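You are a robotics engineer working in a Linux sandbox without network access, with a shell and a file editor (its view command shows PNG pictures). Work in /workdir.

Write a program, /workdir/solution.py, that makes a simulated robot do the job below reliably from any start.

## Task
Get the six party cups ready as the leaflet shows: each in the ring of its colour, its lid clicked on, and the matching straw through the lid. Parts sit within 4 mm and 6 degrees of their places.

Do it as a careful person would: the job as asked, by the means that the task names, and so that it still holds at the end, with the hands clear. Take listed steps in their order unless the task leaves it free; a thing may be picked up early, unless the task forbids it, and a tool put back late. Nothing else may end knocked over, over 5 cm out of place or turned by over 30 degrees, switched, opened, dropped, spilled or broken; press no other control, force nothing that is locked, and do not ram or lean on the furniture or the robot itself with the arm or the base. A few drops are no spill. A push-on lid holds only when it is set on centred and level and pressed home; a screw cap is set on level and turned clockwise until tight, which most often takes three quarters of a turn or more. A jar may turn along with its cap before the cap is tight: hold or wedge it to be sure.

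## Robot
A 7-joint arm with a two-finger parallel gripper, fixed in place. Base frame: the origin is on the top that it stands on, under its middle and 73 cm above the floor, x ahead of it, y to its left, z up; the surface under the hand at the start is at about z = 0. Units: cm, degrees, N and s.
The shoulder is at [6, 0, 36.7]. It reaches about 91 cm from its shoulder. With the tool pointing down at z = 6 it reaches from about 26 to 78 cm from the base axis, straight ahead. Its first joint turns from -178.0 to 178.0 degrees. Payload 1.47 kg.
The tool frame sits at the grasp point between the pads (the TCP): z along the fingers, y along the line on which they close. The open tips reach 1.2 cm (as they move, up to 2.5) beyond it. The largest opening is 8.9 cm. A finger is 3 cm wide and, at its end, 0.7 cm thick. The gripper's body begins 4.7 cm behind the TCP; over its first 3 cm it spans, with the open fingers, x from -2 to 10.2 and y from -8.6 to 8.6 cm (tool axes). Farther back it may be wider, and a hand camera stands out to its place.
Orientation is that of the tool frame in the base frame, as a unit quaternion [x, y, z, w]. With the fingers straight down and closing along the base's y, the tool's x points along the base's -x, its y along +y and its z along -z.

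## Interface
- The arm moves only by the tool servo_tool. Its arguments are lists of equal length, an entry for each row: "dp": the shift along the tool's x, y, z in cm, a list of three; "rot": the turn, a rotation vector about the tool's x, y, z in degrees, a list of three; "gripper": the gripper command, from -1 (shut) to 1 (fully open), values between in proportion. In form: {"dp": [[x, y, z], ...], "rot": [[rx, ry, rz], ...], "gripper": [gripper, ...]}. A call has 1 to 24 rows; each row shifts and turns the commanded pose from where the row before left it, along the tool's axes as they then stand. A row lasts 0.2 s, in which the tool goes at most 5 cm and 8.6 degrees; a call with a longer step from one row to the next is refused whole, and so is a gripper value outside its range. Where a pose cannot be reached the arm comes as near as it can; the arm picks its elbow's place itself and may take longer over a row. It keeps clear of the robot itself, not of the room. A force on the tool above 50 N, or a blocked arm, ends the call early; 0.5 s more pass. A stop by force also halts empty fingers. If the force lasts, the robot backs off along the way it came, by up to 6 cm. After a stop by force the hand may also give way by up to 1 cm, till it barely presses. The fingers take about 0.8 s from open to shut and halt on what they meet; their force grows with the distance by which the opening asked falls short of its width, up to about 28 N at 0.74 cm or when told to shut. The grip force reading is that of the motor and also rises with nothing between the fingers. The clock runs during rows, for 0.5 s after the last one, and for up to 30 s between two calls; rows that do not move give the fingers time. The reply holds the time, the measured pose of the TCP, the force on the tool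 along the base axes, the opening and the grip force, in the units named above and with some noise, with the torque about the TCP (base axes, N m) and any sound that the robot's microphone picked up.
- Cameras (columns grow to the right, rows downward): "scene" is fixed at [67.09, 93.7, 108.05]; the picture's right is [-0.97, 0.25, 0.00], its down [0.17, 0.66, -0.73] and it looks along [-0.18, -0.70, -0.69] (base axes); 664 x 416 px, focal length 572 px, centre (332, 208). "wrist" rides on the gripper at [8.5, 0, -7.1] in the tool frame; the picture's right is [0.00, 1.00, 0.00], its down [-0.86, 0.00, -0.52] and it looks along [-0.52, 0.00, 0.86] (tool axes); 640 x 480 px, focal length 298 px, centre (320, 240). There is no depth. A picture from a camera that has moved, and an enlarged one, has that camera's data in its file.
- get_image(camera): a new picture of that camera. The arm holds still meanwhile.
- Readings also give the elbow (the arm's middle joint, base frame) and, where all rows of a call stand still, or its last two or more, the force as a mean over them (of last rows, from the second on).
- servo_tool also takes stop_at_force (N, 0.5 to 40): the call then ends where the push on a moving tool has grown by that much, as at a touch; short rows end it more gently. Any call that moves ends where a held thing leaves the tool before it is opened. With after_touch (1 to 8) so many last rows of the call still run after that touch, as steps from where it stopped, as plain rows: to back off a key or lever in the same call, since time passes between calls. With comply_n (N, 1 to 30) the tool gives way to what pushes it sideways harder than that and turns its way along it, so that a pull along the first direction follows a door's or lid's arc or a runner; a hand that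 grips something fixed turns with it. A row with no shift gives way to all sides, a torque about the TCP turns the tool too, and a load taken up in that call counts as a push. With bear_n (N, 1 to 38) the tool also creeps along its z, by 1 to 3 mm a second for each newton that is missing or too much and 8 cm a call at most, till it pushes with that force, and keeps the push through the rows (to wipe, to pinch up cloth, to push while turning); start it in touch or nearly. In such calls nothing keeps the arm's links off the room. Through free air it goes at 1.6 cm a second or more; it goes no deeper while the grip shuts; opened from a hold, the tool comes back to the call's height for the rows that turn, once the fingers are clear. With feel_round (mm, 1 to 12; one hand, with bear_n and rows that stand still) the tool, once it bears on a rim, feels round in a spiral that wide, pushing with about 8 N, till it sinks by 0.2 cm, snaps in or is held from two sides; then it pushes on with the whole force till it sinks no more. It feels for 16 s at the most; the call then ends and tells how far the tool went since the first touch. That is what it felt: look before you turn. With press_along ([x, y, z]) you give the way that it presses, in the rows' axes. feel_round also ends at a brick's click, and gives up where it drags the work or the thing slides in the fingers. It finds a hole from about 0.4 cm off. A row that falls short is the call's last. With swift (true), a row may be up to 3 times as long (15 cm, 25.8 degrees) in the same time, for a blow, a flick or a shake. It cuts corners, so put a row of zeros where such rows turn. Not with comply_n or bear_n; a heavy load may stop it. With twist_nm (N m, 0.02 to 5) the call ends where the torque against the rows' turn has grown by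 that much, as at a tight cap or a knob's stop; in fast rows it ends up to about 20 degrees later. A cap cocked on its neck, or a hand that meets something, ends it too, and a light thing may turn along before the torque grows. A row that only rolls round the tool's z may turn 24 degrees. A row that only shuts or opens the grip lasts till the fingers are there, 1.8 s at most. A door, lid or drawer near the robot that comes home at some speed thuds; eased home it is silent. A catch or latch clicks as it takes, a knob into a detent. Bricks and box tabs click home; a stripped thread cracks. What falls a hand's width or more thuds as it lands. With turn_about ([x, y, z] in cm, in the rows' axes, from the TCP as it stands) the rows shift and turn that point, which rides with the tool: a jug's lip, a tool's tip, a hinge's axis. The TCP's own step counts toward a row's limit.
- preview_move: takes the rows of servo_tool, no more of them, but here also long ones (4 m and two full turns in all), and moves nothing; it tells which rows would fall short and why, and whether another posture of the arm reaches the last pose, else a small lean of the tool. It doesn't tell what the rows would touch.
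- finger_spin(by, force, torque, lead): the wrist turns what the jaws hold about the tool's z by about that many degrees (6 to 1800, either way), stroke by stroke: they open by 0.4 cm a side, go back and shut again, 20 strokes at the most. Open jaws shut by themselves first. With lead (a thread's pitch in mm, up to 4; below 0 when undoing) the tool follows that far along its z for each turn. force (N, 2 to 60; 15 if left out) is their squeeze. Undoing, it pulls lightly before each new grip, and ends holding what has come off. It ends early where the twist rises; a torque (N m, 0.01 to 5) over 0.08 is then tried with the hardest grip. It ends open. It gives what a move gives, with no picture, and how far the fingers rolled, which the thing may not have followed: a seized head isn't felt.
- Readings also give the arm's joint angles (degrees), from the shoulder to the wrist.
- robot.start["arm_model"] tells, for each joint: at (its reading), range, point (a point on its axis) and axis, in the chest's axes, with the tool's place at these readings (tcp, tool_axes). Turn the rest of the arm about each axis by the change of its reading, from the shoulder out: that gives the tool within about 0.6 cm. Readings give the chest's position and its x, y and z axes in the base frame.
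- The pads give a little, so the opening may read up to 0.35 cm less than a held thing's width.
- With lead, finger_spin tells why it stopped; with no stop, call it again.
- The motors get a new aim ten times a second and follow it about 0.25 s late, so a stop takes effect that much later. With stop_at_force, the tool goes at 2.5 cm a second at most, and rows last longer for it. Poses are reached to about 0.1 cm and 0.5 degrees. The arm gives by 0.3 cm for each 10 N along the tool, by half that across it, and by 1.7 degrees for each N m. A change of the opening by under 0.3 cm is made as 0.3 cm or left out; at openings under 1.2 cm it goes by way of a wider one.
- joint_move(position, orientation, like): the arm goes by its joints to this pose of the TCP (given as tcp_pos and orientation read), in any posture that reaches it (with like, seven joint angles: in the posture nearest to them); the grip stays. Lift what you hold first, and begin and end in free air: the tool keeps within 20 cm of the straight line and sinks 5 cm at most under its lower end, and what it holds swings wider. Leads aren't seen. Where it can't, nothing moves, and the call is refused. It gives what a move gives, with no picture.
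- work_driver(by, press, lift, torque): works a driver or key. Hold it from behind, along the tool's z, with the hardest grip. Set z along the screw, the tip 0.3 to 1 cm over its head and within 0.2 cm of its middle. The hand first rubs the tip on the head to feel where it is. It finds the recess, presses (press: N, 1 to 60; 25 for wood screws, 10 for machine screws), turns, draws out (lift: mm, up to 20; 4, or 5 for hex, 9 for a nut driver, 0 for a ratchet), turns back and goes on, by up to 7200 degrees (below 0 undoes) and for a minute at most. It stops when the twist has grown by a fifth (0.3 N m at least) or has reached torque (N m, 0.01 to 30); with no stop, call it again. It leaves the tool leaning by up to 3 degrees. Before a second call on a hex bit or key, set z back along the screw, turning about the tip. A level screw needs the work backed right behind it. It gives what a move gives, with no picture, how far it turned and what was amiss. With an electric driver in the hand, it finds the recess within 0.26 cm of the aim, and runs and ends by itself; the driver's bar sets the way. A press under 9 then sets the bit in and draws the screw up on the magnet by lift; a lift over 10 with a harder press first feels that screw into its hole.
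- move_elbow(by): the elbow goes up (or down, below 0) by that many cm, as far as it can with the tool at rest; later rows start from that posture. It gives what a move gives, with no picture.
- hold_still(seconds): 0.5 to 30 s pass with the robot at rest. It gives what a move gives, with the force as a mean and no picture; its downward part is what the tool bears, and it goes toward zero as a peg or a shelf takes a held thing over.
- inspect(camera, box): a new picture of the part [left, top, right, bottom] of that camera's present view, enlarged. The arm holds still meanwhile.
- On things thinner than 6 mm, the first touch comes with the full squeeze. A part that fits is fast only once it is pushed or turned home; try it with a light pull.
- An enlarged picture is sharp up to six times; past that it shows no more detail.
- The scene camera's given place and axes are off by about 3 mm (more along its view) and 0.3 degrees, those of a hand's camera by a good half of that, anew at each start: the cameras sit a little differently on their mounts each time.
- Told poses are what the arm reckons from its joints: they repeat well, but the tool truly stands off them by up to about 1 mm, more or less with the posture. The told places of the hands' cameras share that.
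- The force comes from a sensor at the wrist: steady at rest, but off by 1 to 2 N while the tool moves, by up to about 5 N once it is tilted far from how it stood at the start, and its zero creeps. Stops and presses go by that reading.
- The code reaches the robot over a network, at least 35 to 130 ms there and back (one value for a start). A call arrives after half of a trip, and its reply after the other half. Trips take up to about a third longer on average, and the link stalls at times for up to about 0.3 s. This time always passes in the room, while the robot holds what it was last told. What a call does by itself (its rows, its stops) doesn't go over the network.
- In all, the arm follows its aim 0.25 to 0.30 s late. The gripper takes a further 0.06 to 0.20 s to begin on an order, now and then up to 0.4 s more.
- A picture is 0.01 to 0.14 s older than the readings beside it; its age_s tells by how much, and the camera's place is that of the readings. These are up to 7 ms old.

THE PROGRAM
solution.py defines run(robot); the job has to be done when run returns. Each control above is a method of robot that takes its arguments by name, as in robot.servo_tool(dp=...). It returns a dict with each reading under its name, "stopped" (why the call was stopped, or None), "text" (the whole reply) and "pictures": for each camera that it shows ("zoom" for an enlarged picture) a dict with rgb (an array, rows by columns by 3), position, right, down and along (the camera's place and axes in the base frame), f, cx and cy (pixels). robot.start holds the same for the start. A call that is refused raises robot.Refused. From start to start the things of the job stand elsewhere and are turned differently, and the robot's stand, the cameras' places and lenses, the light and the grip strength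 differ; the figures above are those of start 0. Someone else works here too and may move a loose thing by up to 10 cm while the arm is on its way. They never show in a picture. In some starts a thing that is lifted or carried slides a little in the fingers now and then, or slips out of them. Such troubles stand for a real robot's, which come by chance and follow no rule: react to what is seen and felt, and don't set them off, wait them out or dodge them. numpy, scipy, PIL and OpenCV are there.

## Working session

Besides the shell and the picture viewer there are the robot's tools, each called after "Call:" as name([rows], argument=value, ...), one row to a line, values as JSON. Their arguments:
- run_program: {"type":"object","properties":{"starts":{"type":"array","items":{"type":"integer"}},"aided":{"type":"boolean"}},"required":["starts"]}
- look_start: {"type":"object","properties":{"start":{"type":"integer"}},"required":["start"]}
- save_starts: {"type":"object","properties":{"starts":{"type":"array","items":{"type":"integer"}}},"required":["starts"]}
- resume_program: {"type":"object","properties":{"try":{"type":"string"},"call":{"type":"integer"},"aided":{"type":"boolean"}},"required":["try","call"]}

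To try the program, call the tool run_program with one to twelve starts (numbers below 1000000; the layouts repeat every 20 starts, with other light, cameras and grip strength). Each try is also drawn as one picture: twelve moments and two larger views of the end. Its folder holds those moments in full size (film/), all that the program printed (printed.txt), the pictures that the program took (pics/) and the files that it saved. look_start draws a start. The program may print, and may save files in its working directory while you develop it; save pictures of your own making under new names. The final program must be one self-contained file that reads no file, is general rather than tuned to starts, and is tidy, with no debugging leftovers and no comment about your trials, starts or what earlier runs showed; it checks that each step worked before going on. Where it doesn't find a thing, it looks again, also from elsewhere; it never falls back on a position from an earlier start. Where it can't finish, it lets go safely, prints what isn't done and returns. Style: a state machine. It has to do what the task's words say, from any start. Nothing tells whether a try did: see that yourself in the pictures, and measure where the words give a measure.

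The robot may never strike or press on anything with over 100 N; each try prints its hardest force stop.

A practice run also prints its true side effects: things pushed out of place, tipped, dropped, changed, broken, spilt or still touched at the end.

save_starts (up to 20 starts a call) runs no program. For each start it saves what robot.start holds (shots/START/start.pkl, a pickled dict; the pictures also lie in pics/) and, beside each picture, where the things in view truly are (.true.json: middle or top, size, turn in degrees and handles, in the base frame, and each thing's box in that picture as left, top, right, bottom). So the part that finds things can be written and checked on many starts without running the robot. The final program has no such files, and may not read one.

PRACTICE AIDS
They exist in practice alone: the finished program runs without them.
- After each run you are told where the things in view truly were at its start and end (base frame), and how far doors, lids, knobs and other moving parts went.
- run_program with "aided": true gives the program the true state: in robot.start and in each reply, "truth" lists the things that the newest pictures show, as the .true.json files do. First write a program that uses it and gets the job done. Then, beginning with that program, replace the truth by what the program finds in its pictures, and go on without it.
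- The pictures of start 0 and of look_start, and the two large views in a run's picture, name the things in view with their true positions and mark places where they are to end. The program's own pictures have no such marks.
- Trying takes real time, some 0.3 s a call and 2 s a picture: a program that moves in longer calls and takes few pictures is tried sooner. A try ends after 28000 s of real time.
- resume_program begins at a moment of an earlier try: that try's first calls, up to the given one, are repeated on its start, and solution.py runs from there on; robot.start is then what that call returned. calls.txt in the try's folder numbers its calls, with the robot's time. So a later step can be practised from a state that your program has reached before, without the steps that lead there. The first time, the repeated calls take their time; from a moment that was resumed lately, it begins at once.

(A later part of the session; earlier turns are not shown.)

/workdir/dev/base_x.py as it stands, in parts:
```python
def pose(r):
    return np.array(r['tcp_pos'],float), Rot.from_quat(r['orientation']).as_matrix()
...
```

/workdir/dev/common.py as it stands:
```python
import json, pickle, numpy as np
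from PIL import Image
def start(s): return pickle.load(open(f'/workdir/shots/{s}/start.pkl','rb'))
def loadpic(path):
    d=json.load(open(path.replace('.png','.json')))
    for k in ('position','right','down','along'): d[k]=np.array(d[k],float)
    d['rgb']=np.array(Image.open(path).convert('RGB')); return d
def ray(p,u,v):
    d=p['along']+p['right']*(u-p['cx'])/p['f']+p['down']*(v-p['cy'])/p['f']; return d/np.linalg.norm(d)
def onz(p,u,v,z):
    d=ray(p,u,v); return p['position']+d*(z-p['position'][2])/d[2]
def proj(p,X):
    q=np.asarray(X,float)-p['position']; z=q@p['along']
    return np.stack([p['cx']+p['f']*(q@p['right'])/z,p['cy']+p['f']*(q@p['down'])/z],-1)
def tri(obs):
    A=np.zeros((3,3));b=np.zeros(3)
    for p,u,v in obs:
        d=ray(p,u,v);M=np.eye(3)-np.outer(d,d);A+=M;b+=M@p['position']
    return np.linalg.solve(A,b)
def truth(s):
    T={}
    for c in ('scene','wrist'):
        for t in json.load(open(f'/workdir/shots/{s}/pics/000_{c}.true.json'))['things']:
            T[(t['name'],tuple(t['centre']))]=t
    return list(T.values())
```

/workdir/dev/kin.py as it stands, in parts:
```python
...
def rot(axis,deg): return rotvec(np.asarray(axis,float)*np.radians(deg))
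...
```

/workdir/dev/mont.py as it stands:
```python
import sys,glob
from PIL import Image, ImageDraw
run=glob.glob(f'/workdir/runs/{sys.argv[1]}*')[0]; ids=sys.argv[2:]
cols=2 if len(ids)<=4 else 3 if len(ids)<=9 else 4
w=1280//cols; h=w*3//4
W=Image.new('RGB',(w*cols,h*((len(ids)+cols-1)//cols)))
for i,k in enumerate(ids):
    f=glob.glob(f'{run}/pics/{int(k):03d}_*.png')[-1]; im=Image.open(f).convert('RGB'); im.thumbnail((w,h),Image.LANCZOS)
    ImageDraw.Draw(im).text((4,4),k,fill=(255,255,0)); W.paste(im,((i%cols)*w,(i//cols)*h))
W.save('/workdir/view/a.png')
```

Call:
run_program(starts=[4,14], aided=true)

```text
start 4: the program ran to its end; ended at 64 s after 37 calls; force stops 0; side effects: none; picture: runs/005_start4/film.png
truly, at the start (base frame, cm): cup carrier middle [27.5, 2.5, 2.9], turned -94.0 degrees; party cup middle [16.1, 45.7, 4.7], turned 156.0 degrees; party straw middle [38.1, -24.8, 8.1], turned -89.0 degrees; party cup middle [31.2, 45.1, 4.9], turned -157.0 degrees; party straw middle [38.2, -38.0, 8.1], turned -89.0 degrees; party cup middle [15.9, 34.3, 4.6], turned -11.0 degrees; party straw middle [38.0, -16.0, 8.1], turned -89.0 degrees; party cup middle [16.1, 25.7, 4.7], turned -103.0 degrees; party straw middle [38.2, -33.6, 8.1], turned -89.0 degrees; party cup middle [42.2, 43.0, 4.9], turned 7.0 degrees; party straw middle [38.0, -20.4, 8.1], turned -89.0 degrees; party cup middle [29.0, 33.7, 4.9], turned -149.0 degrees; party straw middle [38.1, -29.2, 8.1], turned -89.0 degrees; cup lid middle [16.0, -17.8, 1.7], turned -89.0 degrees; cup lid middle [28.2, -17.5, 1.7], turned -3.0 degrees; cup lid middle [30.3, -29.5, 1.7], turned -154.0 degrees
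truly, at the end (base frame, cm): cup carrier middle [27.5, 2.5, 2.9], turned -94.0 degrees; party cup middle [16.1, 45.7, 4.7], turned 156.0 degrees; party straw middle [38.1, -24.8, 8.1], turned -89.0 degrees; party cup middle [31.2, 45.1, 4.9], turned -157.0 degrees; party straw middle [38.2, -38.0, 8.1], turned -89.0 degrees; party cup middle [15.9, 34.3, 4.6], turned -11.0 degrees; party straw middle [38.0, -16.0, 8.1], turned -89.0 degrees; party cup middle [16.1, 25.7, 4.7], turned -103.0 degrees; party straw middle [38.2, -33.6, 8.1], turned -89.0 degrees; party cup middle [42.2, 43.0, 4.9], turned 7.0 degrees; party straw middle [38.0, -20.4, 8.1], turned -89.0 degrees; party cup middle [29.0, 33.7, 4.9], turned -149.0 degrees; party straw middle [38.1, -29.2, 8.1], turned -89.0 degrees; cup lid middle [16.0, -17.8, 1.7], turned -89.0 degrees; cup lid middle [16.1, -27.2, 1.7], turned -89.0 degrees; cup lid middle [16.2, -36.6, 1.7], turned -89.0 degrees
go  [44.77  5.84 38.  ] err [0.02 0.   0.03] [0. 0. 0.] clock: 0.8 | tcp_pos: [44.79, 5.84, 38.03] | orientation: [0.0, 1.0, 0.0, 0.001] | wrist_force: [0.0, 0.0, 0.0] | torque: [0.0, -0.01, -0.01] | finger_gap: 8.88 | gripper_force: 0.1 | joint angles: [86.7, -42.4, -59.1, 122.8, -35.7, 83.6, -139.9]
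jgo [43.57652052  5.65730549 40.        ] [  9. -19.   0. 124.  -0.  75.   0.] clock: 4.3 | tcp_pos: [43.57, 5.66, 39.97] | orientation: [0.997, 0.074, 0.0, -0.002] | wrist_force: [0.1, -0.1, -0.1] | torque: [0.02, 0.0, 0.0] | finger_gap: 8.88 | gripper_force: 0.1 | joint angles: [8.4, -19.2, 0.1, 124.3, 0.2, 74.9, -0.1]
max err 0.2934473743705533 []

start 14: the program ran to its end; ended at 61 s after 36 calls; force stops 0; side effects: none; picture: runs/005_start14/film.png
truly, at the start (base frame, cm): cup carrier middle [42.7, 4.4, 2.9], turned 165.0 degrees; party cup middle [80.6, 13.2, 4.6], turned -154.0 degrees; party straw middle [32.7, -26.9, 8.1], turned -138.0 degrees; party cup middle [79.3, 27.9, 4.9], turned -43.0 degrees; party straw middle [22.9, -35.7, 8.1], turned -138.0 degrees; party cup middle [66.0, 27.5, 4.9], turned 62.0 degrees; party straw middle [39.3, -21.0, 8.1], turned -138.0 degrees; party cup middle [61.3, 17.2, 4.9], turned -76.0 degrees; party straw middle [26.1, -32.8, 8.1], turned -138.0 degrees; party cup middle [86.4, 22.3, 4.9], turned 166.0 degrees; party straw middle [36.0, -24.0, 8.1], turned -138.0 degrees; party cup middle [61.1, 37.6, 4.9], turned -92.0 degrees; party straw middle [29.4, -29.9, 8.1], turned -138.0 degrees; cup lid middle [23.4, -5.7, 1.7], turned -138.0 degrees; cup lid middle [16.4, -12.0, 1.7], turned -138.0 degrees; cup lid middle [9.4, -18.3, 1.7], turned -138.0 degrees
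truly, at the end (base frame, cm): cup carrier middle [42.7, 4.4, 2.9], turned 165.0 degrees; party cup middle [80.6, 13.2, 4.6], turned -154.0 degrees; party straw middle [32.7, -26.9, 8.1], turned -138.0 degrees; party cup middle [79.3, 27.9, 4.9], turned -43.0 degrees; party straw middle [22.9, -35.7, 8.1], turned -138.0 degrees; party cup middle [66.0, 27.5, 4.9], turned 62.0 degrees; party straw middle [39.3, -21.0, 8.1], turned -138.0 degrees; party cup middle [61.3, 17.2, 4.9], turned -76.0 degrees; party straw middle [26.1, -32.8, 8.1], turned -138.0 degrees; party cup middle [86.4, 22.3, 4.9], turned 166.0 degrees; party straw middle [36.0, -24.0, 8.1], turned -138.0 degrees; party cup middle [61.1, 37.6, 4.9], turned -92.0 degrees; party straw middle [29.4, -29.9, 8.1], turned -138.0 degrees; cup lid middle [23.4, -5.7, 1.7], turned -138.0 degrees; cup lid middle [16.4, -12.0, 1.7], turned -138.0 degrees; cup lid middle [9.4, -18.3, 1.7], turned -138.0 degrees
go  [ 26.79 -27.51  38.  ] err [-0.01  0.03  0.05] [0.11 0.11 0.  ] clock: 1.2 | tcp_pos: [26.78, -27.48, 38.05] | orientation: [0.0, 1.0, -0.001, 0.001] | wrist_force: [0.0, -0.2, 0.0] | torque: [0.02, 0.01, -0.01] | finger_gap: 8.88 | gripper_force: 0.0 | joint angles: [-56.9, -26.3, 3.4, 133.2, 1.5, 72.9, 125.7]
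jgo [ 28.91982607 -30.30976036  40.        ] [-53. -19.   0. 124.   0.  75.   0.] clock: 4.5 | tcp_pos: [28.97, -30.31, 39.98] | orientation: [0.895, -0.445, 0.0, 0.001] | wrist_force: [-0.2, 0.1, 0.0] | torque: [-0.01, -0.03, 0.0] | finger_gap: 8.88 | gripper_force: 0.0 | joint angles: [-50.4, -19.2, -2.1, 124.2, -0.8, 75.0, 0.8]
max err 0.3605852648498118 []
```

```bash
cd /workdir && ls runs/005_start14 runs/005_start14/pics | tr '\n' ' '; python3 dev/mont.py 005_start14 $(ls runs/005_start14/pics/*wrist.png | xargs -n1 basename | cut -c1-3 | sed 's/^0*//;s/^$/0/' | tail -15 | awk 'NR!=8 && NR!=9 && NR!=11')
```

```text
runs/005_start14: calls.txt film film.png log.json pics printed.txt solution.py  runs/005_start14/pics: 000_scene.json 000_scene.png 000_wrist.json 000_wrist.png 005_wrist.json 005_wrist.png 008_wrist.json 008_wrist.png 011_wrist.json 011_wrist.png 015_wrist.json 015_wrist.png 017_wrist.json 017_wrist.png 020_wrist.json 020_wrist.png 022_wrist.json 022_wrist.png 025_wrist.json 025_wrist.png 027_wrist.json 027_wrist.png 030_wrist.json 030_wrist.png 032_wrist.json 032_wrist.png 035_wrist.json 035_wrist.png 037_wrist.json 037_wrist.png 042_wrist.json 042_wrist.png 044_wrist.json 044_wrist.png 
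```

View /workdir/view/a.png

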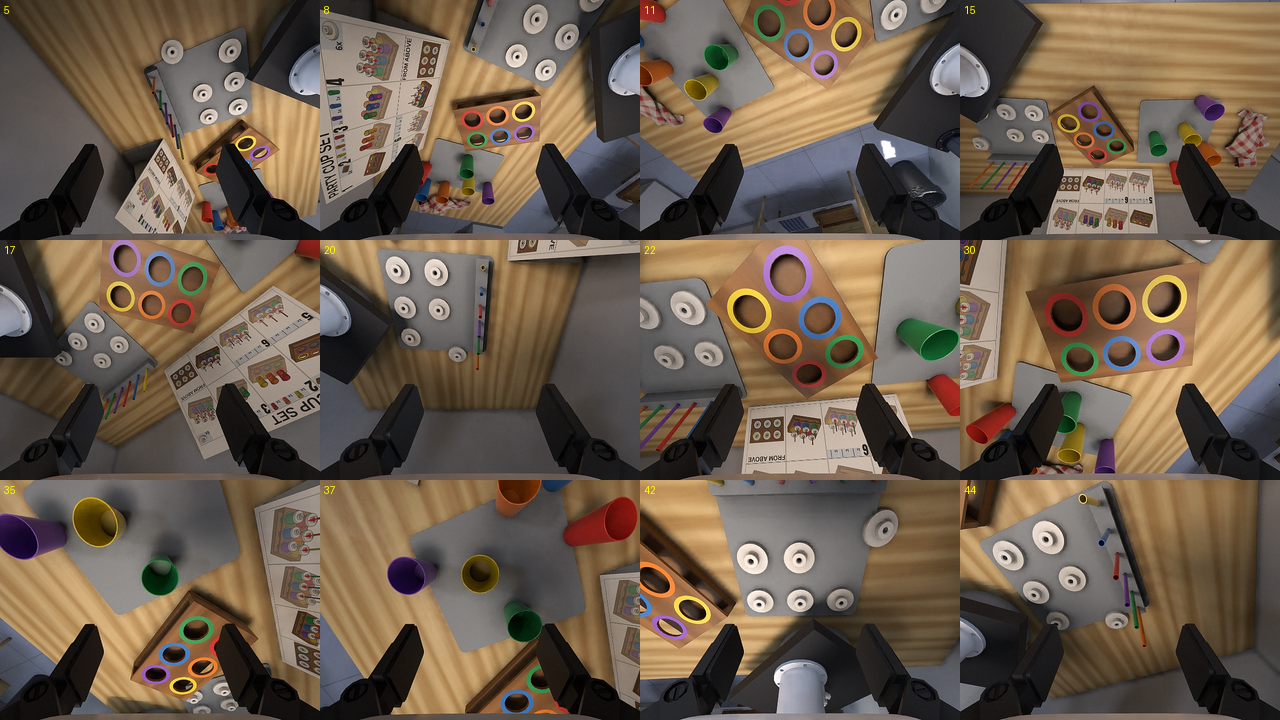

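```bash
cd /workdir && sed -i "s/^        print('go'.*$/        pass/; s/^            print('jgo',p.*$/            pass/" solution.py && grep -c print solution.py
```

```text
3
```

Call:
run_program(starts=[20,42,65,88,113,137,158,179], aided=true)

```text
start 20: the program ran to its end; ended at 62 s after 37 calls; force stops 0; side effects: none; picture: runs/006_start20/film.png
truly, at the start (base frame, cm): cup carrier middle [37.7, -2.4, 2.9], turned 148.0 degrees; party cup middle [50.6, 10.5, 4.9], turned -115.0 degrees; party straw middle [26.4, -34.2, 8.1], turned -138.0 degrees; party cup middle [52.1, 30.2, 4.6], turned 2.0 degrees; party straw middle [16.5, -43.0, 8.1], turned -138.0 degrees; party cup middle [73.8, 10.3, 4.9], turned 5.0 degrees; party straw middle [33.0, -28.4, 8.1], turned -138.0 degrees; party cup middle [42.8, 21.3, 4.6], turned -49.0 degrees; party straw middle [19.8, -40.1, 8.1], turned -138.0 degrees; party cup middle [73.0, 24.9, 4.6], turned 8.0 degrees; party straw middle [29.7, -31.3, 8.1], turned -138.0 degrees; party cup middle [67.5, 1.9, 4.9], turned 37.0 degrees; party straw middle [23.1, -37.2, 8.1], turned -138.0 degrees; cup lid middle [17.1, -13.0, 1.7], turned -138.0 degrees; cup lid middle [10.1, -19.3, 1.7], turned -138.0 degrees; cup lid middle [3.1, -25.5, 1.7], turned -138.0 degrees
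truly, at the end (base frame, cm): cup carrier middle [37.7, -2.4, 2.9], turned 148.0 degrees; party cup middle [50.6, 10.5, 4.9], turned -115.0 degrees; party straw middle [26.4, -34.2, 8.1], turned -138.0 degrees; party cup middle [52.1, 30.2, 4.6], turned 2.0 degrees; party straw middle [16.5, -43.0, 8.1], turned -138.0 degrees; party cup middle [73.8, 10.3, 4.9], turned 5.0 degrees; party straw middle [33.0, -28.4, 8.1], turned -138.0 degrees; party cup middle [42.8, 21.3, 4.6], turned -49.0 degrees; party straw middle [19.8, -40.1, 8.1], turned -138.0 degrees; party cup middle [73.0, 24.9, 4.6], turned 8.0 degrees; party straw middle [29.7, -31.3, 8.1], turned -138.0 degrees; party cup middle [67.5, 1.9, 4.9], turned 37.0 degrees; party straw middle [23.1, -37.2, 8.1], turned -138.0 degrees; cup lid middle [17.1, -13.0, 1.7], turned -138.0 degrees; cup lid middle [10.1, -19.3, 1.7], turned -138.0 degrees; cup lid middle [3.1, -25.5, 1.7], turned -138.0 degrees
max err 0.319385083180492 []

start 42: the program ran to its end; ended at 61 s after 36 calls; force stops 0; side effects: none; picture: runs/006_start42/film.png
truly, at the start (base frame, cm): cup carrier middle [30.2, -23.8, 2.9], turned 172.0 degrees; party cup middle [39.0, -2.5, 4.9], turned 120.0 degrees; party straw middle [40.5, -55.3, 8.1], turned -90.0 degrees; party cup middle [18.7, 4.1, 4.9], turned 166.0 degrees; party straw middle [40.5, -68.5, 8.1], turned -90.0 degrees; party cup middle [27.6, 5.0, 4.9], turned 2.0 degrees; party straw middle [40.5, -46.5, 8.1], turned -90.0 degrees; party cup middle [46.4, 8.5, 4.9], turned -81.0 degrees; party straw middle [40.5, -64.1, 8.1], turned -90.0 degrees; party cup middle [43.2, 19.2, 4.6], turned 92.0 degrees; party straw middle [40.5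, -50.9, 8.1], turned -90.0 degrees; party cup middle [24.6, -7.5, 4.9], turned 2.0 degrees; party straw middle [40.5, -59.7, 8.1], turned -90.0 degrees; cup lid middle [18.5, -48.1, 1.7], turned -90.0 degrees; cup lid middle [18.5, -57.5, 1.7], turned -90.0 degrees; cup lid middle [18.5, -66.9, 1.7], turned -90.0 degrees
truly, at the end (base frame, cm): cup carrier middle [30.2, -23.8, 2.9], turned 172.0 degrees; party cup middle [39.0, -2.5, 4.9], turned 120.0 degrees; party straw middle [40.5, -55.3, 8.1], turned -90.0 degrees; party cup middle [18.7, 4.1, 4.9], turned 166.0 degrees; party straw middle [40.5, -68.5, 8.1], turned -90.0 degrees; party cup middle [27.6, 5.0, 4.9], turned 2.0 degrees; party straw middle [40.5, -46.5, 8.1], turned -90.0 degrees; party cup middle [46.4, 8.5, 4.9], turned -81.0 degrees; party straw middle [40.5, -64.1, 8.1], turned -90.0 degrees; party cup middle [43.2, 19.2, 4.6], turned 92.0 degrees; party straw middle [40.5, -50.9, 8.1], turned -90.0 degrees; party cup middle [24.6, -7.5, 4.9], turned 2.0 degrees; party straw middle [40.5, -59.7, 8.1], turned -90.0 degrees; cup lid middle [18.5, -48.1, 1.7], turned -90.0 degrees; cup lid middle [18.5, -57.5, 1.7], turned -90.0 degrees; cup lid middle [18.5, -66.9, 1.7], turned -90.0 degrees
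max err 0.2634749138311973 []

start 65: the program ran to its end; ended at 61 s after 37 calls; force stops 0; side effects: none; picture: runs/006_start65/film.png
truly, at the start (base frame, cm): cup carrier middle [35.4, -9.9, 2.9], turned -135.0 degrees; party cup middle [67.4, -0.9, 4.6], turned -102.0 degrees; party straw middle [23.8, -38.4, 8.1], turned -135.0 degrees; party cup middle [53.6, 0.2, 4.9], turned 21.0 degrees; party straw middle [14.5, -47.7, 8.1], turned -135.0 degrees; party cup middle [45.7, 23.6, 4.6], turned 135.0 degrees; party straw middle [30.1, -32.2, 8.1], turned -135.0 degrees; party cup middle [60.5, 10.1, 4.9], turned 125.0 degrees; party straw middle [17.6, -44.6, 8.1], turned -135.0 degrees; party cup middle [71.8, 9.4, 4.9], turned 27.0 degrees; party straw middle [26.9, -35.3, 8.1], turned -135.0 degrees; party cup middle [49.1, 12.9, 4.9], turned -140.0 degrees; party straw middle [20.7, -41.5, 8.1], turned -135.0 degrees; cup lid middle [13.4, -17.7, 1.7], turned -135.0 degrees; cup lid middle [6.7, -24.4, 1.7], turned -135.0 degrees; cup lid middle [0.1, -31.0, 1.7], turned -135.0 degrees
truly, at the end (base frame, cm): cup carrier middle [35.4, -9.9, 2.9], turned -135.0 degrees; party cup middle [67.4, -0.9, 4.6], turned -102.0 degrees; party straw middle [23.8, -38.4, 8.1], turned -135.0 degrees; party cup middle [53.6, 0.2, 4.9], turned 21.0 degrees; party straw middle [14.5, -47.7, 8.1], turned -135.0 degrees; party cup middle [45.7, 23.6, 4.6], turned 135.0 degrees; party straw middle [30.1, -32.2, 8.1], turned -135.0 degrees; party cup middle [60.5, 10.1, 4.9], turned 125.0 degrees; party straw middle [17.6, -44.6, 8.1], turned -135.0 degrees; party cup middle [71.8, 9.4, 4.9], turned 27.0 degrees; party straw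 middle [26.9, -35.3, 8.1], turned -135.0 degrees; party cup middle [49.1, 12.9, 4.9], turned -140.0 degrees; party straw middle [20.7, -41.5, 8.1], turned -135.0 degrees; cup lid middle [13.4, -17.7, 1.7], turned -135.0 degrees; cup lid middle [6.7, -24.4, 1.7], turned -135.0 degrees; cup lid middle [0.1, -31.0, 1.7], turned -135.0 degrees
max err 0.25178283010356006 []

start 88: the program ran to its end; ended at 63 s after 36 calls; force stops 0; side effects: none; picture: runs/006_start88/film.png
truly, at the start (base frame, cm): cup carrier middle [52.0, 1.9, 2.9], turned -147.0 degrees; party cup middle [70.5, 25.8, 4.9], turned -68.0 degrees; party straw middle [38.0, -24.3, 8.1], turned -135.0 degrees; party cup middle [73.3, 39.3, 4.9], turned -51.0 degrees; party cup middle [68.5, 15.4, 4.9], turned -135.0 degrees; party straw middle [44.2, -18.0, 8.1], turned -135.0 degrees; party cup middle [84.9, 16.4, 4.6], turned -1.0 degrees; party straw middle [31.7, -30.5, 8.1], turned -135.0 degrees; party cup middle [80.5, 31.4, 4.9], turned 10.0 degrees; party straw middle [41.1, -21.2, 8.1], turned -135.0 degrees; party cup middle [61.6, 39.2, 4.7], turned 157.0 degrees; party straw middle [34.9, -27.4, 8.1], turned -135.0 degrees; cup lid middle [27.5, -3.6, 1.7], turned -135.0 degrees; cup lid middle [20.9, -10.3, 1.7], turned -135.0 degrees; cup lid middle [14.2, -16.9, 1.7], turned -135.0 degrees; cup lid middle [38.0, -14.2, 1.7], turned 52.0 degrees
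truly, at the end (base frame, cm): cup carrier middle [52.0, 1.9, 2.9], turned -147.0 degrees; party cup middle [70.5, 25.8, 4.9], turned -68.0 degrees; party straw middle [38.0, -24.3, 8.1], turned -135.0 degrees; party cup middle [73.3, 39.3, 4.9], turned -51.0 degrees; party straw middle [28.6, -33.6, 8.1], turned -135.0 degrees; party cup middle [68.5, 15.4, 4.9], turned -135.0 degrees; party straw middle [44.2, -18.0, 8.1], turned -135.0 degrees; party cup middle [84.9, 16.4, 4.6], turned -1.0 degrees; party straw middle [31.7, -30.5, 8.1], turned -135.0 degrees; party cup middle [80.5, 31.4, 4.9], turned 10.0 degrees; party straw middle [41.1, -21.2, 8.1], turned -135.0 degrees; party cup middle [61.6, 39.2, 4.7], turned 157.0 degrees; party straw middle [34.9, -27.4, 8.1], turned -135.0 degrees; cup lid middle [27.5, -3.6, 1.7], turned -135.0 degrees; cup lid middle [20.9, -10.3, 1.7], turned -135.0 degrees; cup lid middle [14.2, -16.9, 1.7], turned -135.0 degrees
max err 0.299708838865681 []

start 113: the program ran to its end; ended at 60 s after 36 calls; force stops 0; side effects: none; picture: runs/006_start113/film.png
truly, at the start (base frame, cm): cup carrier middle [33.1, 12.4, 2.9], turned -91.0 degrees; party cup middle [17.9, 51.7, 4.9], turned 62.0 degrees; party straw middle [39.8, -16.8, 8.1], turned -94.0 degrees; party cup middle [24.7, 43.2, 4.9], turned -8.0 degrees; party straw middle [38.8, -29.9, 8.1], turned -94.0 degrees; party cup middle [31.5, 34.2, 4.9], turned -162.0 degrees; party straw middle [40.5, -8.0, 8.1], turned -94.0 degrees; party cup middle [18.4, 32.2, 4.9], turned 58.0 degrees; party straw middle [39.1, -25.5, 8.1], turned -94.0 degrees; party cup middle [41.4, 56.1, 4.9], turned -117.0 degrees; party straw middle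 [40.1, -12.4, 8.1], turned -94.0 degrees; party cup middle [38.8, 43.2, 4.9], turned 16.0 degrees; party straw middle [39.5, -21.1, 8.1], turned -94.0 degrees; cup lid middle [18.4, -7.9, 1.7], turned -94.0 degrees; cup lid middle [17.7, -17.3, 1.7], turned -94.0 degrees; cup lid middle [17.0, -26.6, 1.7], turned -94.0 degrees
truly, at the end (base frame, cm): cup carrier middle [33.1, 12.4, 2.9], turned -91.0 degrees; party cup middle [17.9, 51.7, 4.9], turned 62.0 degrees; party straw middle [39.8, -16.8, 8.1], turned -94.0 degrees; party cup middle [24.7, 43.2, 4.9], turned -8.0 degrees; party straw middle [38.8, -29.9, 8.1], turned -94.0 degrees; party cup middle [31.5, 34.2, 4.9], turned -162.0 degrees; party straw middle [40.5, -8.0, 8.1], turned -94.0 degrees; party cup middle [18.4, 32.2, 4.9], turned 58.0 degrees; party straw middle [39.1, -25.5, 8.1], turned -94.0 degrees; party cup middle [41.4, 56.1, 4.9], turned -117.0 degrees; party straw middle [40.1, -12.4, 8.1], turned -94.0 degrees; party cup middle [38.8, 43.2, 4.9], turned 16.0 degrees; party straw middle [39.5, -21.1, 8.1], turned -94.0 degrees; cup lid middle [18.4, -7.9, 1.7], turned -94.0 degrees; cup lid middle [17.7, -17.3, 1.7], turned -94.0 degrees; cup lid middle [17.0, -26.6, 1.7], turned -94.0 degrees
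max err 0.24335792711695708 []

start 137: the program ran to its end; ended at 62 s after 36 calls; force stops 0; side effects: none; picture: runs/006_start137/film.png
truly, at the start (base frame, cm): cup carrier middle [46.3, 0.1, 2.9], turned 126.0 degrees; party cup middle [64.6, 11.8, 4.9], turned 60.0 degrees; party straw middle [34.4, -28.1, 8.1], turned -136.0 degrees; party cup middle [72.1, 39.6, 4.6], turned -6.0 degrees; party straw middle [24.9, -37.3, 8.1], turned -136.0 degrees; party cup middle [55.1, 29.2, 4.9], turned 168.0 degrees; party straw middle [40.8, -22.0, 8.1], turned -136.0 degrees; party cup middle [56.2, 16.6, 4.9], turned 156.0 degrees; party straw middle [28.1, -34.2, 8.1], turned -136.0 degrees; party cup middle [81.4, 20.0, 4.9], turned 116.0 degrees; party straw middle [37.6, -25.1, 8.1], turned -136.0 degrees; party cup middle [71.6, 16.4, 4.9], turned 49.0 degrees; party straw middle [31.3, -31.2, 8.1], turned -136.0 degrees; cup lid middle [24.4, -7.3, 1.7], turned -136.0 degrees; cup lid middle [17.6, -13.8, 1.7], turned -136.0 degrees; cup lid middle [10.8, -20.3, 1.7], turned -136.0 degrees
truly, at the end (base frame, cm): cup carrier middle [46.3, 0.1, 2.9], turned 126.0 degrees; party cup middle [64.6, 11.8, 4.9], turned 60.0 degrees; party straw middle [34.4, -28.1, 8.1], turned -136.0 degrees; party cup middle [72.1, 39.6, 4.6], turned -6.0 degrees; party straw middle [24.9, -37.3, 8.1], turned -136.0 degrees; party cup middle [55.1, 29.2, 4.9], turned 168.0 degrees; party straw middle [40.8, -22.0, 8.1], turned -136.0 degrees; party cup middle [56.2, 16.6, 4.9], turned 156.0 degrees; party straw middle [28.1, -34.2, 8.1], turned -136.0 degrees; party cup middle [81.4, 20.0, 4.9], turned 116.0 degrees; party straw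 middle [37.6, -25.1, 8.1], turned -136.0 degrees; party cup middle [71.6, 16.4, 4.9], turned 49.0 degrees; party straw middle [31.3, -31.2, 8.1], turned -136.0 degrees; cup lid middle [24.4, -7.3, 1.7], turned -136.0 degrees; cup lid middle [17.6, -13.8, 1.7], turned -136.0 degrees; cup lid middle [10.8, -20.3, 1.7], turned -136.0 degrees
max err 0.2690102817157811 []

start 158: the program ran to its end; ended at 59 s after 36 calls; force stops 0; side effects: none; picture: runs/006_start158/film.png
truly, at the start (base frame, cm): cup carrier middle [28.0, -27.0, 2.9], turned -89.0 degrees; party straw middle [43.8, -56.7, 8.1], turned -94.0 degrees; party cup middle [26.3, 18.6, 4.7], turned 69.0 degrees; party straw middle [42.8, -69.8, 8.1], turned -94.0 degrees; party straw middle [44.4, -47.9, 8.1], turned -94.0 degrees; party straw middle [43.2, -65.4, 8.1], turned -94.0 degrees; party straw middle [44.1, -52.3, 8.1], turned -94.0 degrees; party cup middle [46.6, 2.0, 4.9], turned -124.0 degrees; party straw middle [43.5, -61.1, 8.1], turned -94.0 degrees; cup lid middle [22.4, -47.9, 1.7], turned -94.0 degrees; cup lid middle [21.7, -57.2, 1.7], turned -94.0 degrees; cup lid middle [21.0, -66.6, 1.7], turned -94.0 degrees; cup lid middle [32.4, -48.6, 1.7], turned -94.0 degrees; cup lid middle [31.7, -58.0, 1.7], turned -94.0 degrees; cup lid middle [33.9, -71.2, 1.7], turned -51.0 degrees; parts board middle [31.7, -58.0, 2.1], turned -94.0 degrees
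truly, at the end (base frame, cm): cup carrier middle [28.0, -27.0, 2.9], turned -89.0 degrees; party cup middle [29.4, 6.2, 4.9], turned -115.0 degrees; party straw middle [43.8, -56.7, 8.1], turned -94.0 degrees; party cup middle [26.3, 18.6, 4.7], turned 69.0 degrees; party straw middle [42.8, -69.8, 8.1], turned -94.0 degrees; party cup middle [39.7, 16.0, 4.9], turned 33.0 degrees; party straw middle [44.4, -47.9, 8.1], turned -94.0 degrees; party cup middle [29.7, -8.0, 4.9], turned 19.0 degrees; party straw middle [43.2, -65.4, 8.1], turned -94.0 degrees; party cup middle [20.7, 5.7, 4.9], turned 109.0 degrees; party straw middle [44.1, -52.3, 8.1], turned -94.0 degrees; party cup middle [46.6, 2.0, 4.9], turned -124.0 degrees; party straw middle [43.5, -61.1, 8.1], turned -94.0 degrees; cup lid middle [22.4, -47.9, 1.7], turned -94.0 degrees; cup lid middle [21.7, -57.2, 1.7], turned -94.0 degrees; cup lid middle [21.0, -66.6, 1.7], turned -94.0 degrees
max err 0.4064982383169743 []

start 179: the program ran to its end; ended at 63 s after 36 calls; force stops 0; side effects: none; picture: runs/006_start179/film.png
truly, at the start (base frame, cm): cup carrier middle [42.6, -1.8, 2.9], turned -134.0 degrees; party cup middle [53.9, 31.7, 4.6], turned -155.0 degrees; party straw middle [30.0, -31.0, 8.1], turned -140.0 degrees; party cup middle [67.2, 29.4, 4.9], turned -135.0 degrees; party straw middle [19.8, -39.4, 8.1], turned -140.0 degrees; party cup middle [62.7, 7.0, 4.9], turned -67.0 degrees; party straw middle [36.8, -25.4, 8.1], turned -140.0 degrees; party cup middle [56.0, 13.6, 4.9], turned -140.0 degrees; party straw middle [23.2, -36.6, 8.1], turned -140.0 degrees; party cup middle [79.0, 18.7, 4.9], turned 146.0 degrees; party straw middle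 [33.4, -28.2, 8.1], turned -140.0 degrees; party cup middle [72.5, 11.7, 4.9], turned 127.0 degrees; party straw middle [26.6, -33.8, 8.1], turned -140.0 degrees; cup lid middle [21.6, -9.4, 1.7], turned -140.0 degrees; cup lid middle [14.3, -15.4, 1.7], turned -140.0 degrees; cup lid middle [7.1, -21.4, 1.7], turned -140.0 degrees
truly, at the end (base frame, cm): cup carrier middle [42.6, -1.8, 2.9], turned -134.0 degrees; party cup middle [53.9, 31.7, 4.6], turned -155.0 degrees; party straw middle [30.0, -31.0, 8.1], turned -140.0 degrees; party cup middle [67.2, 29.4, 4.9], turned -135.0 degrees; party straw middle [19.8, -39.4, 8.1], turned -140.0 degrees; party cup middle [62.7, 7.0, 4.9], turned -67.0 degrees; party straw middle [36.8, -25.4, 8.1], turned -140.0 degrees; party cup middle [56.0, 13.6, 4.9], turned -140.0 degrees; party straw middle [23.2, -36.6, 8.1], turned -140.0 degrees; party cup middle [79.0, 18.7, 4.9], turned 146.0 degrees; party straw middle [33.4, -28.2, 8.1], turned -140.0 degrees; party cup middle [72.5, 11.7, 4.9], turned 127.0 degrees; party straw middle [26.6, -33.8, 8.1], turned -140.0 degrees; cup lid middle [21.6, -9.4, 1.7], turned -140.0 degrees; cup lid middle [14.3, -15.4, 1.7], turned -140.0 degrees; cup lid middle [7.1, -21.4, 1.7], turned -140.0 degrees
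max err 0.3736987684396247 []
```

```bash
cd /workdir/dev && cat >> common.py <<'EOF'
import glob
def dataset():
    out=[]
    for d in sorted(glob.glob('/workdir/runs/00[56]_start*')):
        L=json.load(open(d+'/log.json')); fs=sorted(glob.glob(d+'/pics/*_wrist.png'))[1:]
        assert len(fs)==len(L['log'])
        T={}
        for l in L['log']:
            for t in l['truth']: T.setdefault((t['name'],round(t['centre'][0]),round(t['centre'][1])),t)
        for t in truth(L['layout']): T.setdefault((t['name'],round(t['centre'][0]),round(t['centre'][1])),t)
        U=[]
        for t in T.values():
            if not any(u['name']==t['name'] and np.linalg.norm(np.array(u['centre'])-t['centre'])<0.5 for u in U): U.append(t)
        pics=[]
        for f,l in zip(fs,L['log']):
            p=loadpic(f); p.update(tag=l['tag'],tcp=np.array(l['tcp']),quat=l['quat'],file=f); pics.append(p)
        out.append(dict(name=d.split('start')[-1],layout=L['layout'],pics=pics,truth=U,scene=loadpic(d+'/pics/000_scene.png')))
    return out
EOF
python3 -c "
from common import *
from kin import rot
import cv2
np.set_printoptions(precision=2,suppress=True,linewidth=220)
names=['red','orange','yellow','green','blue','purple']; loc=[(-8.2,4.2),(0,4.2),(8.2,4.2),(-8.2,-4.2),(0,-4.2),(8.2,-4.2)]
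def hsv(c): h=cv2.cvtColor(np.float32(c)[None,None]/255,cv2.COLOR_RGB2HSV)[0,0]; return '%3d %.2f %.2f'%(h[0],h[1],h[2])
def samp(p,X):
    uv=proj(p,X); ok=(uv[:,0]>0)&(uv[:,0]<639)&(uv[:,1]>0)&(uv[:,1]<285)
    return p['rgb'][uv[ok,1].astype(int),uv[ok,0].astype(int)]
a=np.linspace(0,6.28,40); circ=np.c_[np.cos(a),np.sin(a),0*a]
for D in dataset():
    car=[t for t in D['truth'] if 'carrier' in t['name']][0]; C=np.r_[car['centre'][:2],5.8]; R=rot([0,0,1],car['yaw'])
    P=[p for p in D['pics'] if p['tag']=='carrier']
    s=' | '.join(hsv(np.median(np.vstack([samp(p,C+R@np.r_[l,0]+3.1*circ) for p in P]),0)) for l in loc)
    print(D['name'].ljust(4),s,'|| car',hsv(np.median(np.vstack([samp(p,C+R@[4.1,0,0]+.5*circ) for p in P]),0)),'wood',hsv(np.median(np.vstack([samp(p,C*[1,1,0]+17*circ) for p in P]),0)))
    P=[p for p in D['pics'] if p['tag'] in('cup','carrier','survey')]
    cs=[]
    for t in D['truth']:
        if t['name']=='party cup':
            x=np.vstack([samp(p,np.array(t['centre'])+np.linspace(-3,1,20)[:,None]*[0,0,1]+0.5*circ[::2]) for p in P])
            if len(x): cs.append(hsv(np.median(x,0)))
    print('  cup',' | '.join(sorted(cs)), '|| lid',[hsv(np.median(samp(p,np.array(t['centre'])+2.3*circ),0)) for p in D['pics'] if p['tag']=='lids' for t in D['truth'] if 'lid' in t['name'] and len(samp(p,np.array(t['centre'])+2.3*circ))][:1], [t['tilt'] for t in D['truth'] if 'lid' in t['name']])
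print([t for D in dataset() for t in D['truth'] if t['name'] not in('party cup','party straw','cup lid','cup carrier')][:4])
"
```

```text
14     2 0.72 0.55 |  23 0.77 0.79 |  47 0.73 0.93 | 137 0.62 0.59 | 213 0.53 0.79 | 276 0.44 0.80 || car  25 0.47 0.57 wood  30 0.50 0.59
  cup   3 0.82 0.52 |  21 0.79 0.40 |  42 0.77 0.35 | 131 0.55 0.30 | 215 0.61 0.34 | 282 0.49 0.29 || lid [' 28 0.11 0.93'] [0, 0, 0]
4      4 0.74 0.78 |  23 0.77 0.69 |  49 0.79 0.70 | 130 0.51 0.63 | 213 0.54 0.65 | 274 0.43 0.61 || car  27 0.46 0.42 wood  34 0.54 0.50
  cup   6 0.83 0.32 |  23 0.84 0.34 |  42 0.82 0.38 | 124 0.55 0.29 | 210 0.81 0.21 | 275 0.50 0.30 || lid [' 36 0.14 0.67'] [0, 0, 0, 0, 0]
113    4 0.74 0.93 |  24 0.81 0.79 |  49 0.80 0.76 | 131 0.45 0.80 | 214 0.53 0.79 | 272 0.47 0.73 || car  24 0.53 0.45 wood  32 0.50 0.61
  cup   3 0.75 0.42 |  23 0.79 0.44 |  45 0.80 0.52 | 113 0.54 0.33 | 221 0.80 0.14 | 275 0.57 0.27 || lid [' 27 0.12 0.70'] [0, 0, 0, 0]
137    0 0.70 0.54 |  26 0.64 0.84 |  59 0.50 0.89 | 145 0.67 0.49 | 214 0.66 0.88 | 258 0.47 0.93 || car  25 0.28 0.58 wood  31 0.34 0.63
  cup   3 0.70 0.44 |  26 0.79 0.57 |  51 0.70 0.37 | 139 0.57 0.29 | 217 0.80 0.26 | 268 0.59 0.37 || lid ['210 0.09 0.87'] [0, 0, 0]
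158    1 0.73 0.53 |  23 0.77 0.62 |  48 0.76 0.86 | 141 0.55 0.53 | 216 0.57 0.81 | 269 0.50 0.87 || car  22 0.50 0.52 wood  28 0.50 0.57
  cup   0 0.73 0.35 |  22 0.84 0.41 |  48 0.80 0.31 | 136 0.60 0.26 | 216 0.67 0.27 | 277 0.53 0.27 || lid ['345 0.04 0.89'] [0, 0, 0, 0, 0, 0]
179    2 0.71 0.77 |  24 0.77 0.70 |  50 0.74 0.64 | 141 0.54 0.66 | 214 0.58 0.80 | 265 0.50 0.73 || car  24 0.45 0.42 wood  26 0.34 0.53
  cup   2 0.73 0.38 |  23 0.75 0.34 |  45 0.83 0.41 | 139 0.60 0.28 | 213 0.77 0.39 | 262 0.66 0.26 || lid ['340 0.02 0.78'] [0, 0, 0]
20     1 0.70 0.48 |  25 0.74 0.68 |  50 0.66 0.79 | 139 0.65 0.51 | 214 0.60 0.72 | 267 0.47 0.76 || car  26 0.44 0.49 wood  41 0.41 0.50
  cup   3 0.72 0.36 |  23 0.80 0.38 |  47 0.80 0.41 | 133 0.57 0.25 | 211 0.74 0.37 | 268 0.54 0.39 || lid [' 49 0.04 0.77'] [0, 0, 0]
42     3 0.72 0.58 |  22 0.72 0.76 |  46 0.62 0.91 | 124 0.47 0.29 | 218 0.47 0.40 | 279 0.39 0.57 || car  24 0.46 0.47 wood  22 0.36 0.49
  cup   3 0.75 0.37 |  22 0.82 0.37 |  46 0.81 0.37 | 120 0.56 0.22 | 212 0.54 0.25 | 279 0.49 0.26 || lid [' 27 0.09 0.91'] [0, 0, 0, 0]
65     2 0.70 0.83 |  22 0.71 0.74 |  49 0.72 0.65 | 139 0.51 0.69 | 216 0.55 0.80 | 269 0.51 0.69 || car  24 0.47 0.45 wood  35 0.44 0.61
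  cup   3 0.78 0.51 |  22 0.82 0.43 |  48 0.73 0.34 | 137 0.75 0.22 | 222 0.86 0.14 | 269 0.51 0.31 || lid ['  9 0.04 0.62'] [0, 0, 0]
88     5 0.79 0.80 |  23 0.82 0.78 |  45 0.81 0.78 | 123 0.47 0.64 | 211 0.45 0.69 | 287 0.44 0.66 || car  25 0.56 0.52 wood  29 0.52 0.59
  cup   6 0.80 0.38 |  21 0.87 0.41 |  41 0.88 0.43 | 134 0.69 0.42 | 205 0.62 0.26 | 291 0.49 0.29 || lid [' 33 0.22 0.92'] [0, 0, 0, 0]
[{'name': 'party cup leaflet', 'centre': [59.0, -27.0, 13.3], 'size': [42.0, 19.3, 26.5], 'yaw': -90.0, 'tilt': 0, 'foot_top_z': [0.0, 26.5]}, {'name': 'parts board', 'centre': [31.7, -58.0, 2.1], 'size': [27.8, 29.8, 4.1], 'yaw': -94.0, 'tilt': 0, 'foot_top_z': [0.0, 4.1]}]
```

```bash
mkdir -p /workdir/src && cd /workdir/src && cat > a_head.py <<'EOF'
"""Party cup set: six cups into their rings, six lids clicked on, six straws through the lids.

Things are found by fitting their known shapes to pictures of the wrist camera, whose mount is
calibrated on the carrier's rings. Grasps and routes are checked against a model of the hand, the
arm and all that was seen. A state machine takes the leaflet's steps in order and checks each one.
Units: cm, degrees, N; base frame unless said otherwise.
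"""
from dataclasses import dataclass

import cv2
import numpy as np
from scipy.spatial.transform import Rotation

# The set. Heights of a part are measured from its foot along its axis.
COLOURS = ("yellow", "orange", "red", "purple", "blue", "green")
HUES = {"red": (-14, 11), "orange": (15, 33), "yellow": (40, 68),
        "green": (95, 170), "blue": (195, 235), "purple": (248, 305)}
SATURATION = {"red": 0.52, "orange": 0.62, "yellow": 0.53, "green": 0.33, "blue": 0.40, "purple": 0.30}
SLOTS = {"red": (-8.2, 4.2), "orange": (0.0, 4.2), "yellow": (8.2, 4.2),
         "green": (-8.2, -4.2), "blue": (0.0, -4.2), "purple": (8.2, -4.2)}
MAT_TOP = 0.6
CARRIER_HALF, CARRIER_TOP, CARRIER_FLOOR = (13.5, 8.8), 5.8, 2.2
RING_INNER, RING_OUTER = 2.65, 3.6
CUP_HEIGHT, CUP_RIM, CUP_FOOT = 8.5, 2.9, 2.15
LID_RADIUS, LID_DISC, LID_HEIGHT = 3.12, 0.85, 2.25
HUB_RADIUS, CHAMFER_RADIUS, HOLE_RADIUS = 1.4, 0.67, 0.46
STRAW_LENGTH, STRAW_RADIUS, RACK_TOP = 15.0, 0.4, 4.1
LID_RESTING, LID_SEATED, STRAW_SEATED = 10.1, 9.97, 2.6
LEAFLET_WIDTH, LEAFLET_HEIGHT, LEAFLET_SLOPE = 42.0, 29.7, 60.0

# The robot.
SHOULDER = np.array([6.0, 0.0, 36.7])
FULL_GAP = 8.9
CAMERA_AT = np.array([8.5, 0.0, -7.1])
CAMERA_PITCH = 31.26

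EX, EY, EZ = np.eye(3)
TOOL_DOWN = np.diag([1.0, -1.0, -1.0])


# ---------------------------------------------------------------- geometry

def unit(v):
    v = np.asarray(v, float)
    return v / np.maximum(np.linalg.norm(v, axis=-1, keepdims=True), 1e-12)


def turn(rotvec):
    """Matrix of a rotation vector in degrees."""
    return Rotation.from_rotvec(np.asarray(rotvec, float), degrees=True).as_matrix()


def turn_of(matrix):
    return Rotation.from_matrix(matrix).as_rotvec(degrees=True)


def angle_between(a, b):
    return float(np.degrees(np.arccos(np.clip(unit(a) @ unit(b), -1, 1))))


def align(a, b):
    """The least rotation that takes direction a to direction b."""
    normal = np.cross(a, b)
    if np.linalg.norm(normal) < 1e-9:
        normal = across(a)[0]
    return turn(unit(normal) * angle_between(a, b))


def across(axis):
    """Two unit vectors square to the axis and to each other."""
    first = unit(np.cross(axis, EY if abs(axis[1]) < 0.8 else EX))
    return first, np.cross(axis, first)


def wrap(degrees):
    return (degrees + 180.0) % 360.0 - 180.0


def heading(degrees):
    return np.array([np.cos(np.radians(degrees)), np.sin(np.radians(degrees)), 0.0])


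def bearing(point):
    """Direction of a point as seen from the arm's first axis."""
    return float(np.degrees(np.arctan2(point[1] - SHOULDER[1], point[0] - SHOULDER[0])))


def reach(point):
    return float(np.hypot(point[0] - SHOULDER[0], point[1] - SHOULDER[1]))


def apart(a, b):
    """Distance seen from above."""
    return float(np.hypot(a[0] - b[0], a[1] - b[1]))


def tool_axes(yaw, lean=0.0, roll=0.0):
    """Fingers down and the camera on the side of yaw; lean swings the fingers to that side."""
    angles = np.stack(np.broadcast_arrays(yaw, roll, -np.asarray(lean)), -1)
    return Rotation.from_euler("ZXY", angles, degrees=True).as_matrix() @ TOOL_DOWN


def tip_reach(gap):
    """How far the finger tips lie beyond the TCP; the fingers swing on 5.5 cm links."""
    return np.sqrt(5.5 ** 2 - (gap / 2 - 0.9) ** 2) - 3.0


CAMERA_AXES = turn(-CAMERA_PITCH * EY) @ np.array([EY, -EX, EZ]).T


@dataclass
class Pose:
    p: np.ndarray
    R: np.ndarray

    def to_base(self, points):
        return np.asarray(points) @ self.R.T + self.p

    def to_local(self, points):
        return (np.asarray(points) - self.p) @ self.R

    def moved(self, shift):
        return Pose(self.p + shift, self.R)

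    def backed(self, distance):
        return self.moved(-distance * self.R[:, 2])


@dataclass
class Part:
    """A cup, lid or straw: the middle of its foot, its axis, and how well a picture bore it out."""
    kind: str
    colour: str
    foot: np.ndarray
    axis: np.ndarray
    score: float = 0.0

    def at(self, height):
        return self.foot + np.multiply.outer(height, self.axis)

    @property
    def length(self):
        return {"cup": CUP_HEIGHT, "lid": LID_HEIGHT, "straw": STRAW_LENGTH}[self.kind]

    @property
    def middle(self):
        return self.at(self.length / 2)

    @property
    def top(self):
        return self.at(self.length)

    @property
    def tilt(self):
        return angle_between(self.axis, EZ)

    def placed(self, foot, axis):
        return Part(self.kind, self.colour, np.asarray(foot, float), unit(axis), self.score)

    def seen_from(self, pose):
        return self.placed(pose.to_local(self.foot), self.axis @ pose.R)

    def carried_by(self, pose):
        return self.placed(pose.to_base(self.foot), pose.R @ self.axis)


@dataclass
class Carrier:
    centre: np.ndarray
    yaw: float
    score: float = 0.0

    def slot(self, colour, z=CARRIER_TOP):
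        x, y = SLOTS[colour]
        return np.r_[self.centre[:2], z] + x * heading(self.yaw) + y * heading(self.yaw + 90)
EOF
cd ../dev && python3 -c "
from common import *
exec(open('../src/a_head.py').read())
np.set_printoptions(precision=3,suppress=True,linewidth=220)
DS=dataset()
rs=[];ts=[]
for D in DS:
    for p in D['pics']:
        R=Rotation.from_quat(p['quat']).as_matrix(); A=np.c_[p['right'],p['down'],p['along']]
        rs.append(turn_of(R.T@A@CAMERA_AXES.T)); ts.append(R.T@(p['position']-p['tcp']))
print(np.mean(rs,0),np.std(rs,0),np.mean(ts,0),np.std(ts,0))
print(tool_axes(30,20), )
W=[]
for D in DS:
    x=np.vstack([p['rgb'][:290:3,::3].reshape(-1,3) for p in D['pics'][:6]]).astype(float)
    x=x[(x.min(1)>40)&(x.max(1)<250)]
    H=np.histogram2d(np.log(x[:,2]/x[:,1]),np.log(x[:,0]/x[:,1]),bins=128,range=[[-.8,.8],[-.8,.8]])[0]
    H=cv2.GaussianBlur(H,(0,0),1); im=np.uint8(255*np.sqrt(H/H.max())); im[64,:]|=40; im[:,64]|=40; W.append(cv2.resize(im,None,fx=2,fy=2))
Image.fromarray(np.vstack([np.hstack(W[:5]),np.hstack(W[5:])])).save('../view/a.png')
"
```

```text
[-0.001  0.117 -0.016] [0.076 0.072 0.061] [ 8.467  0.031 -7.075] [0.018 0.021 0.019]
[[ 0.814  0.5    0.296]
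 [ 0.47  -0.866  0.171]
 [ 0.342  0.    -0.94 ]]
```

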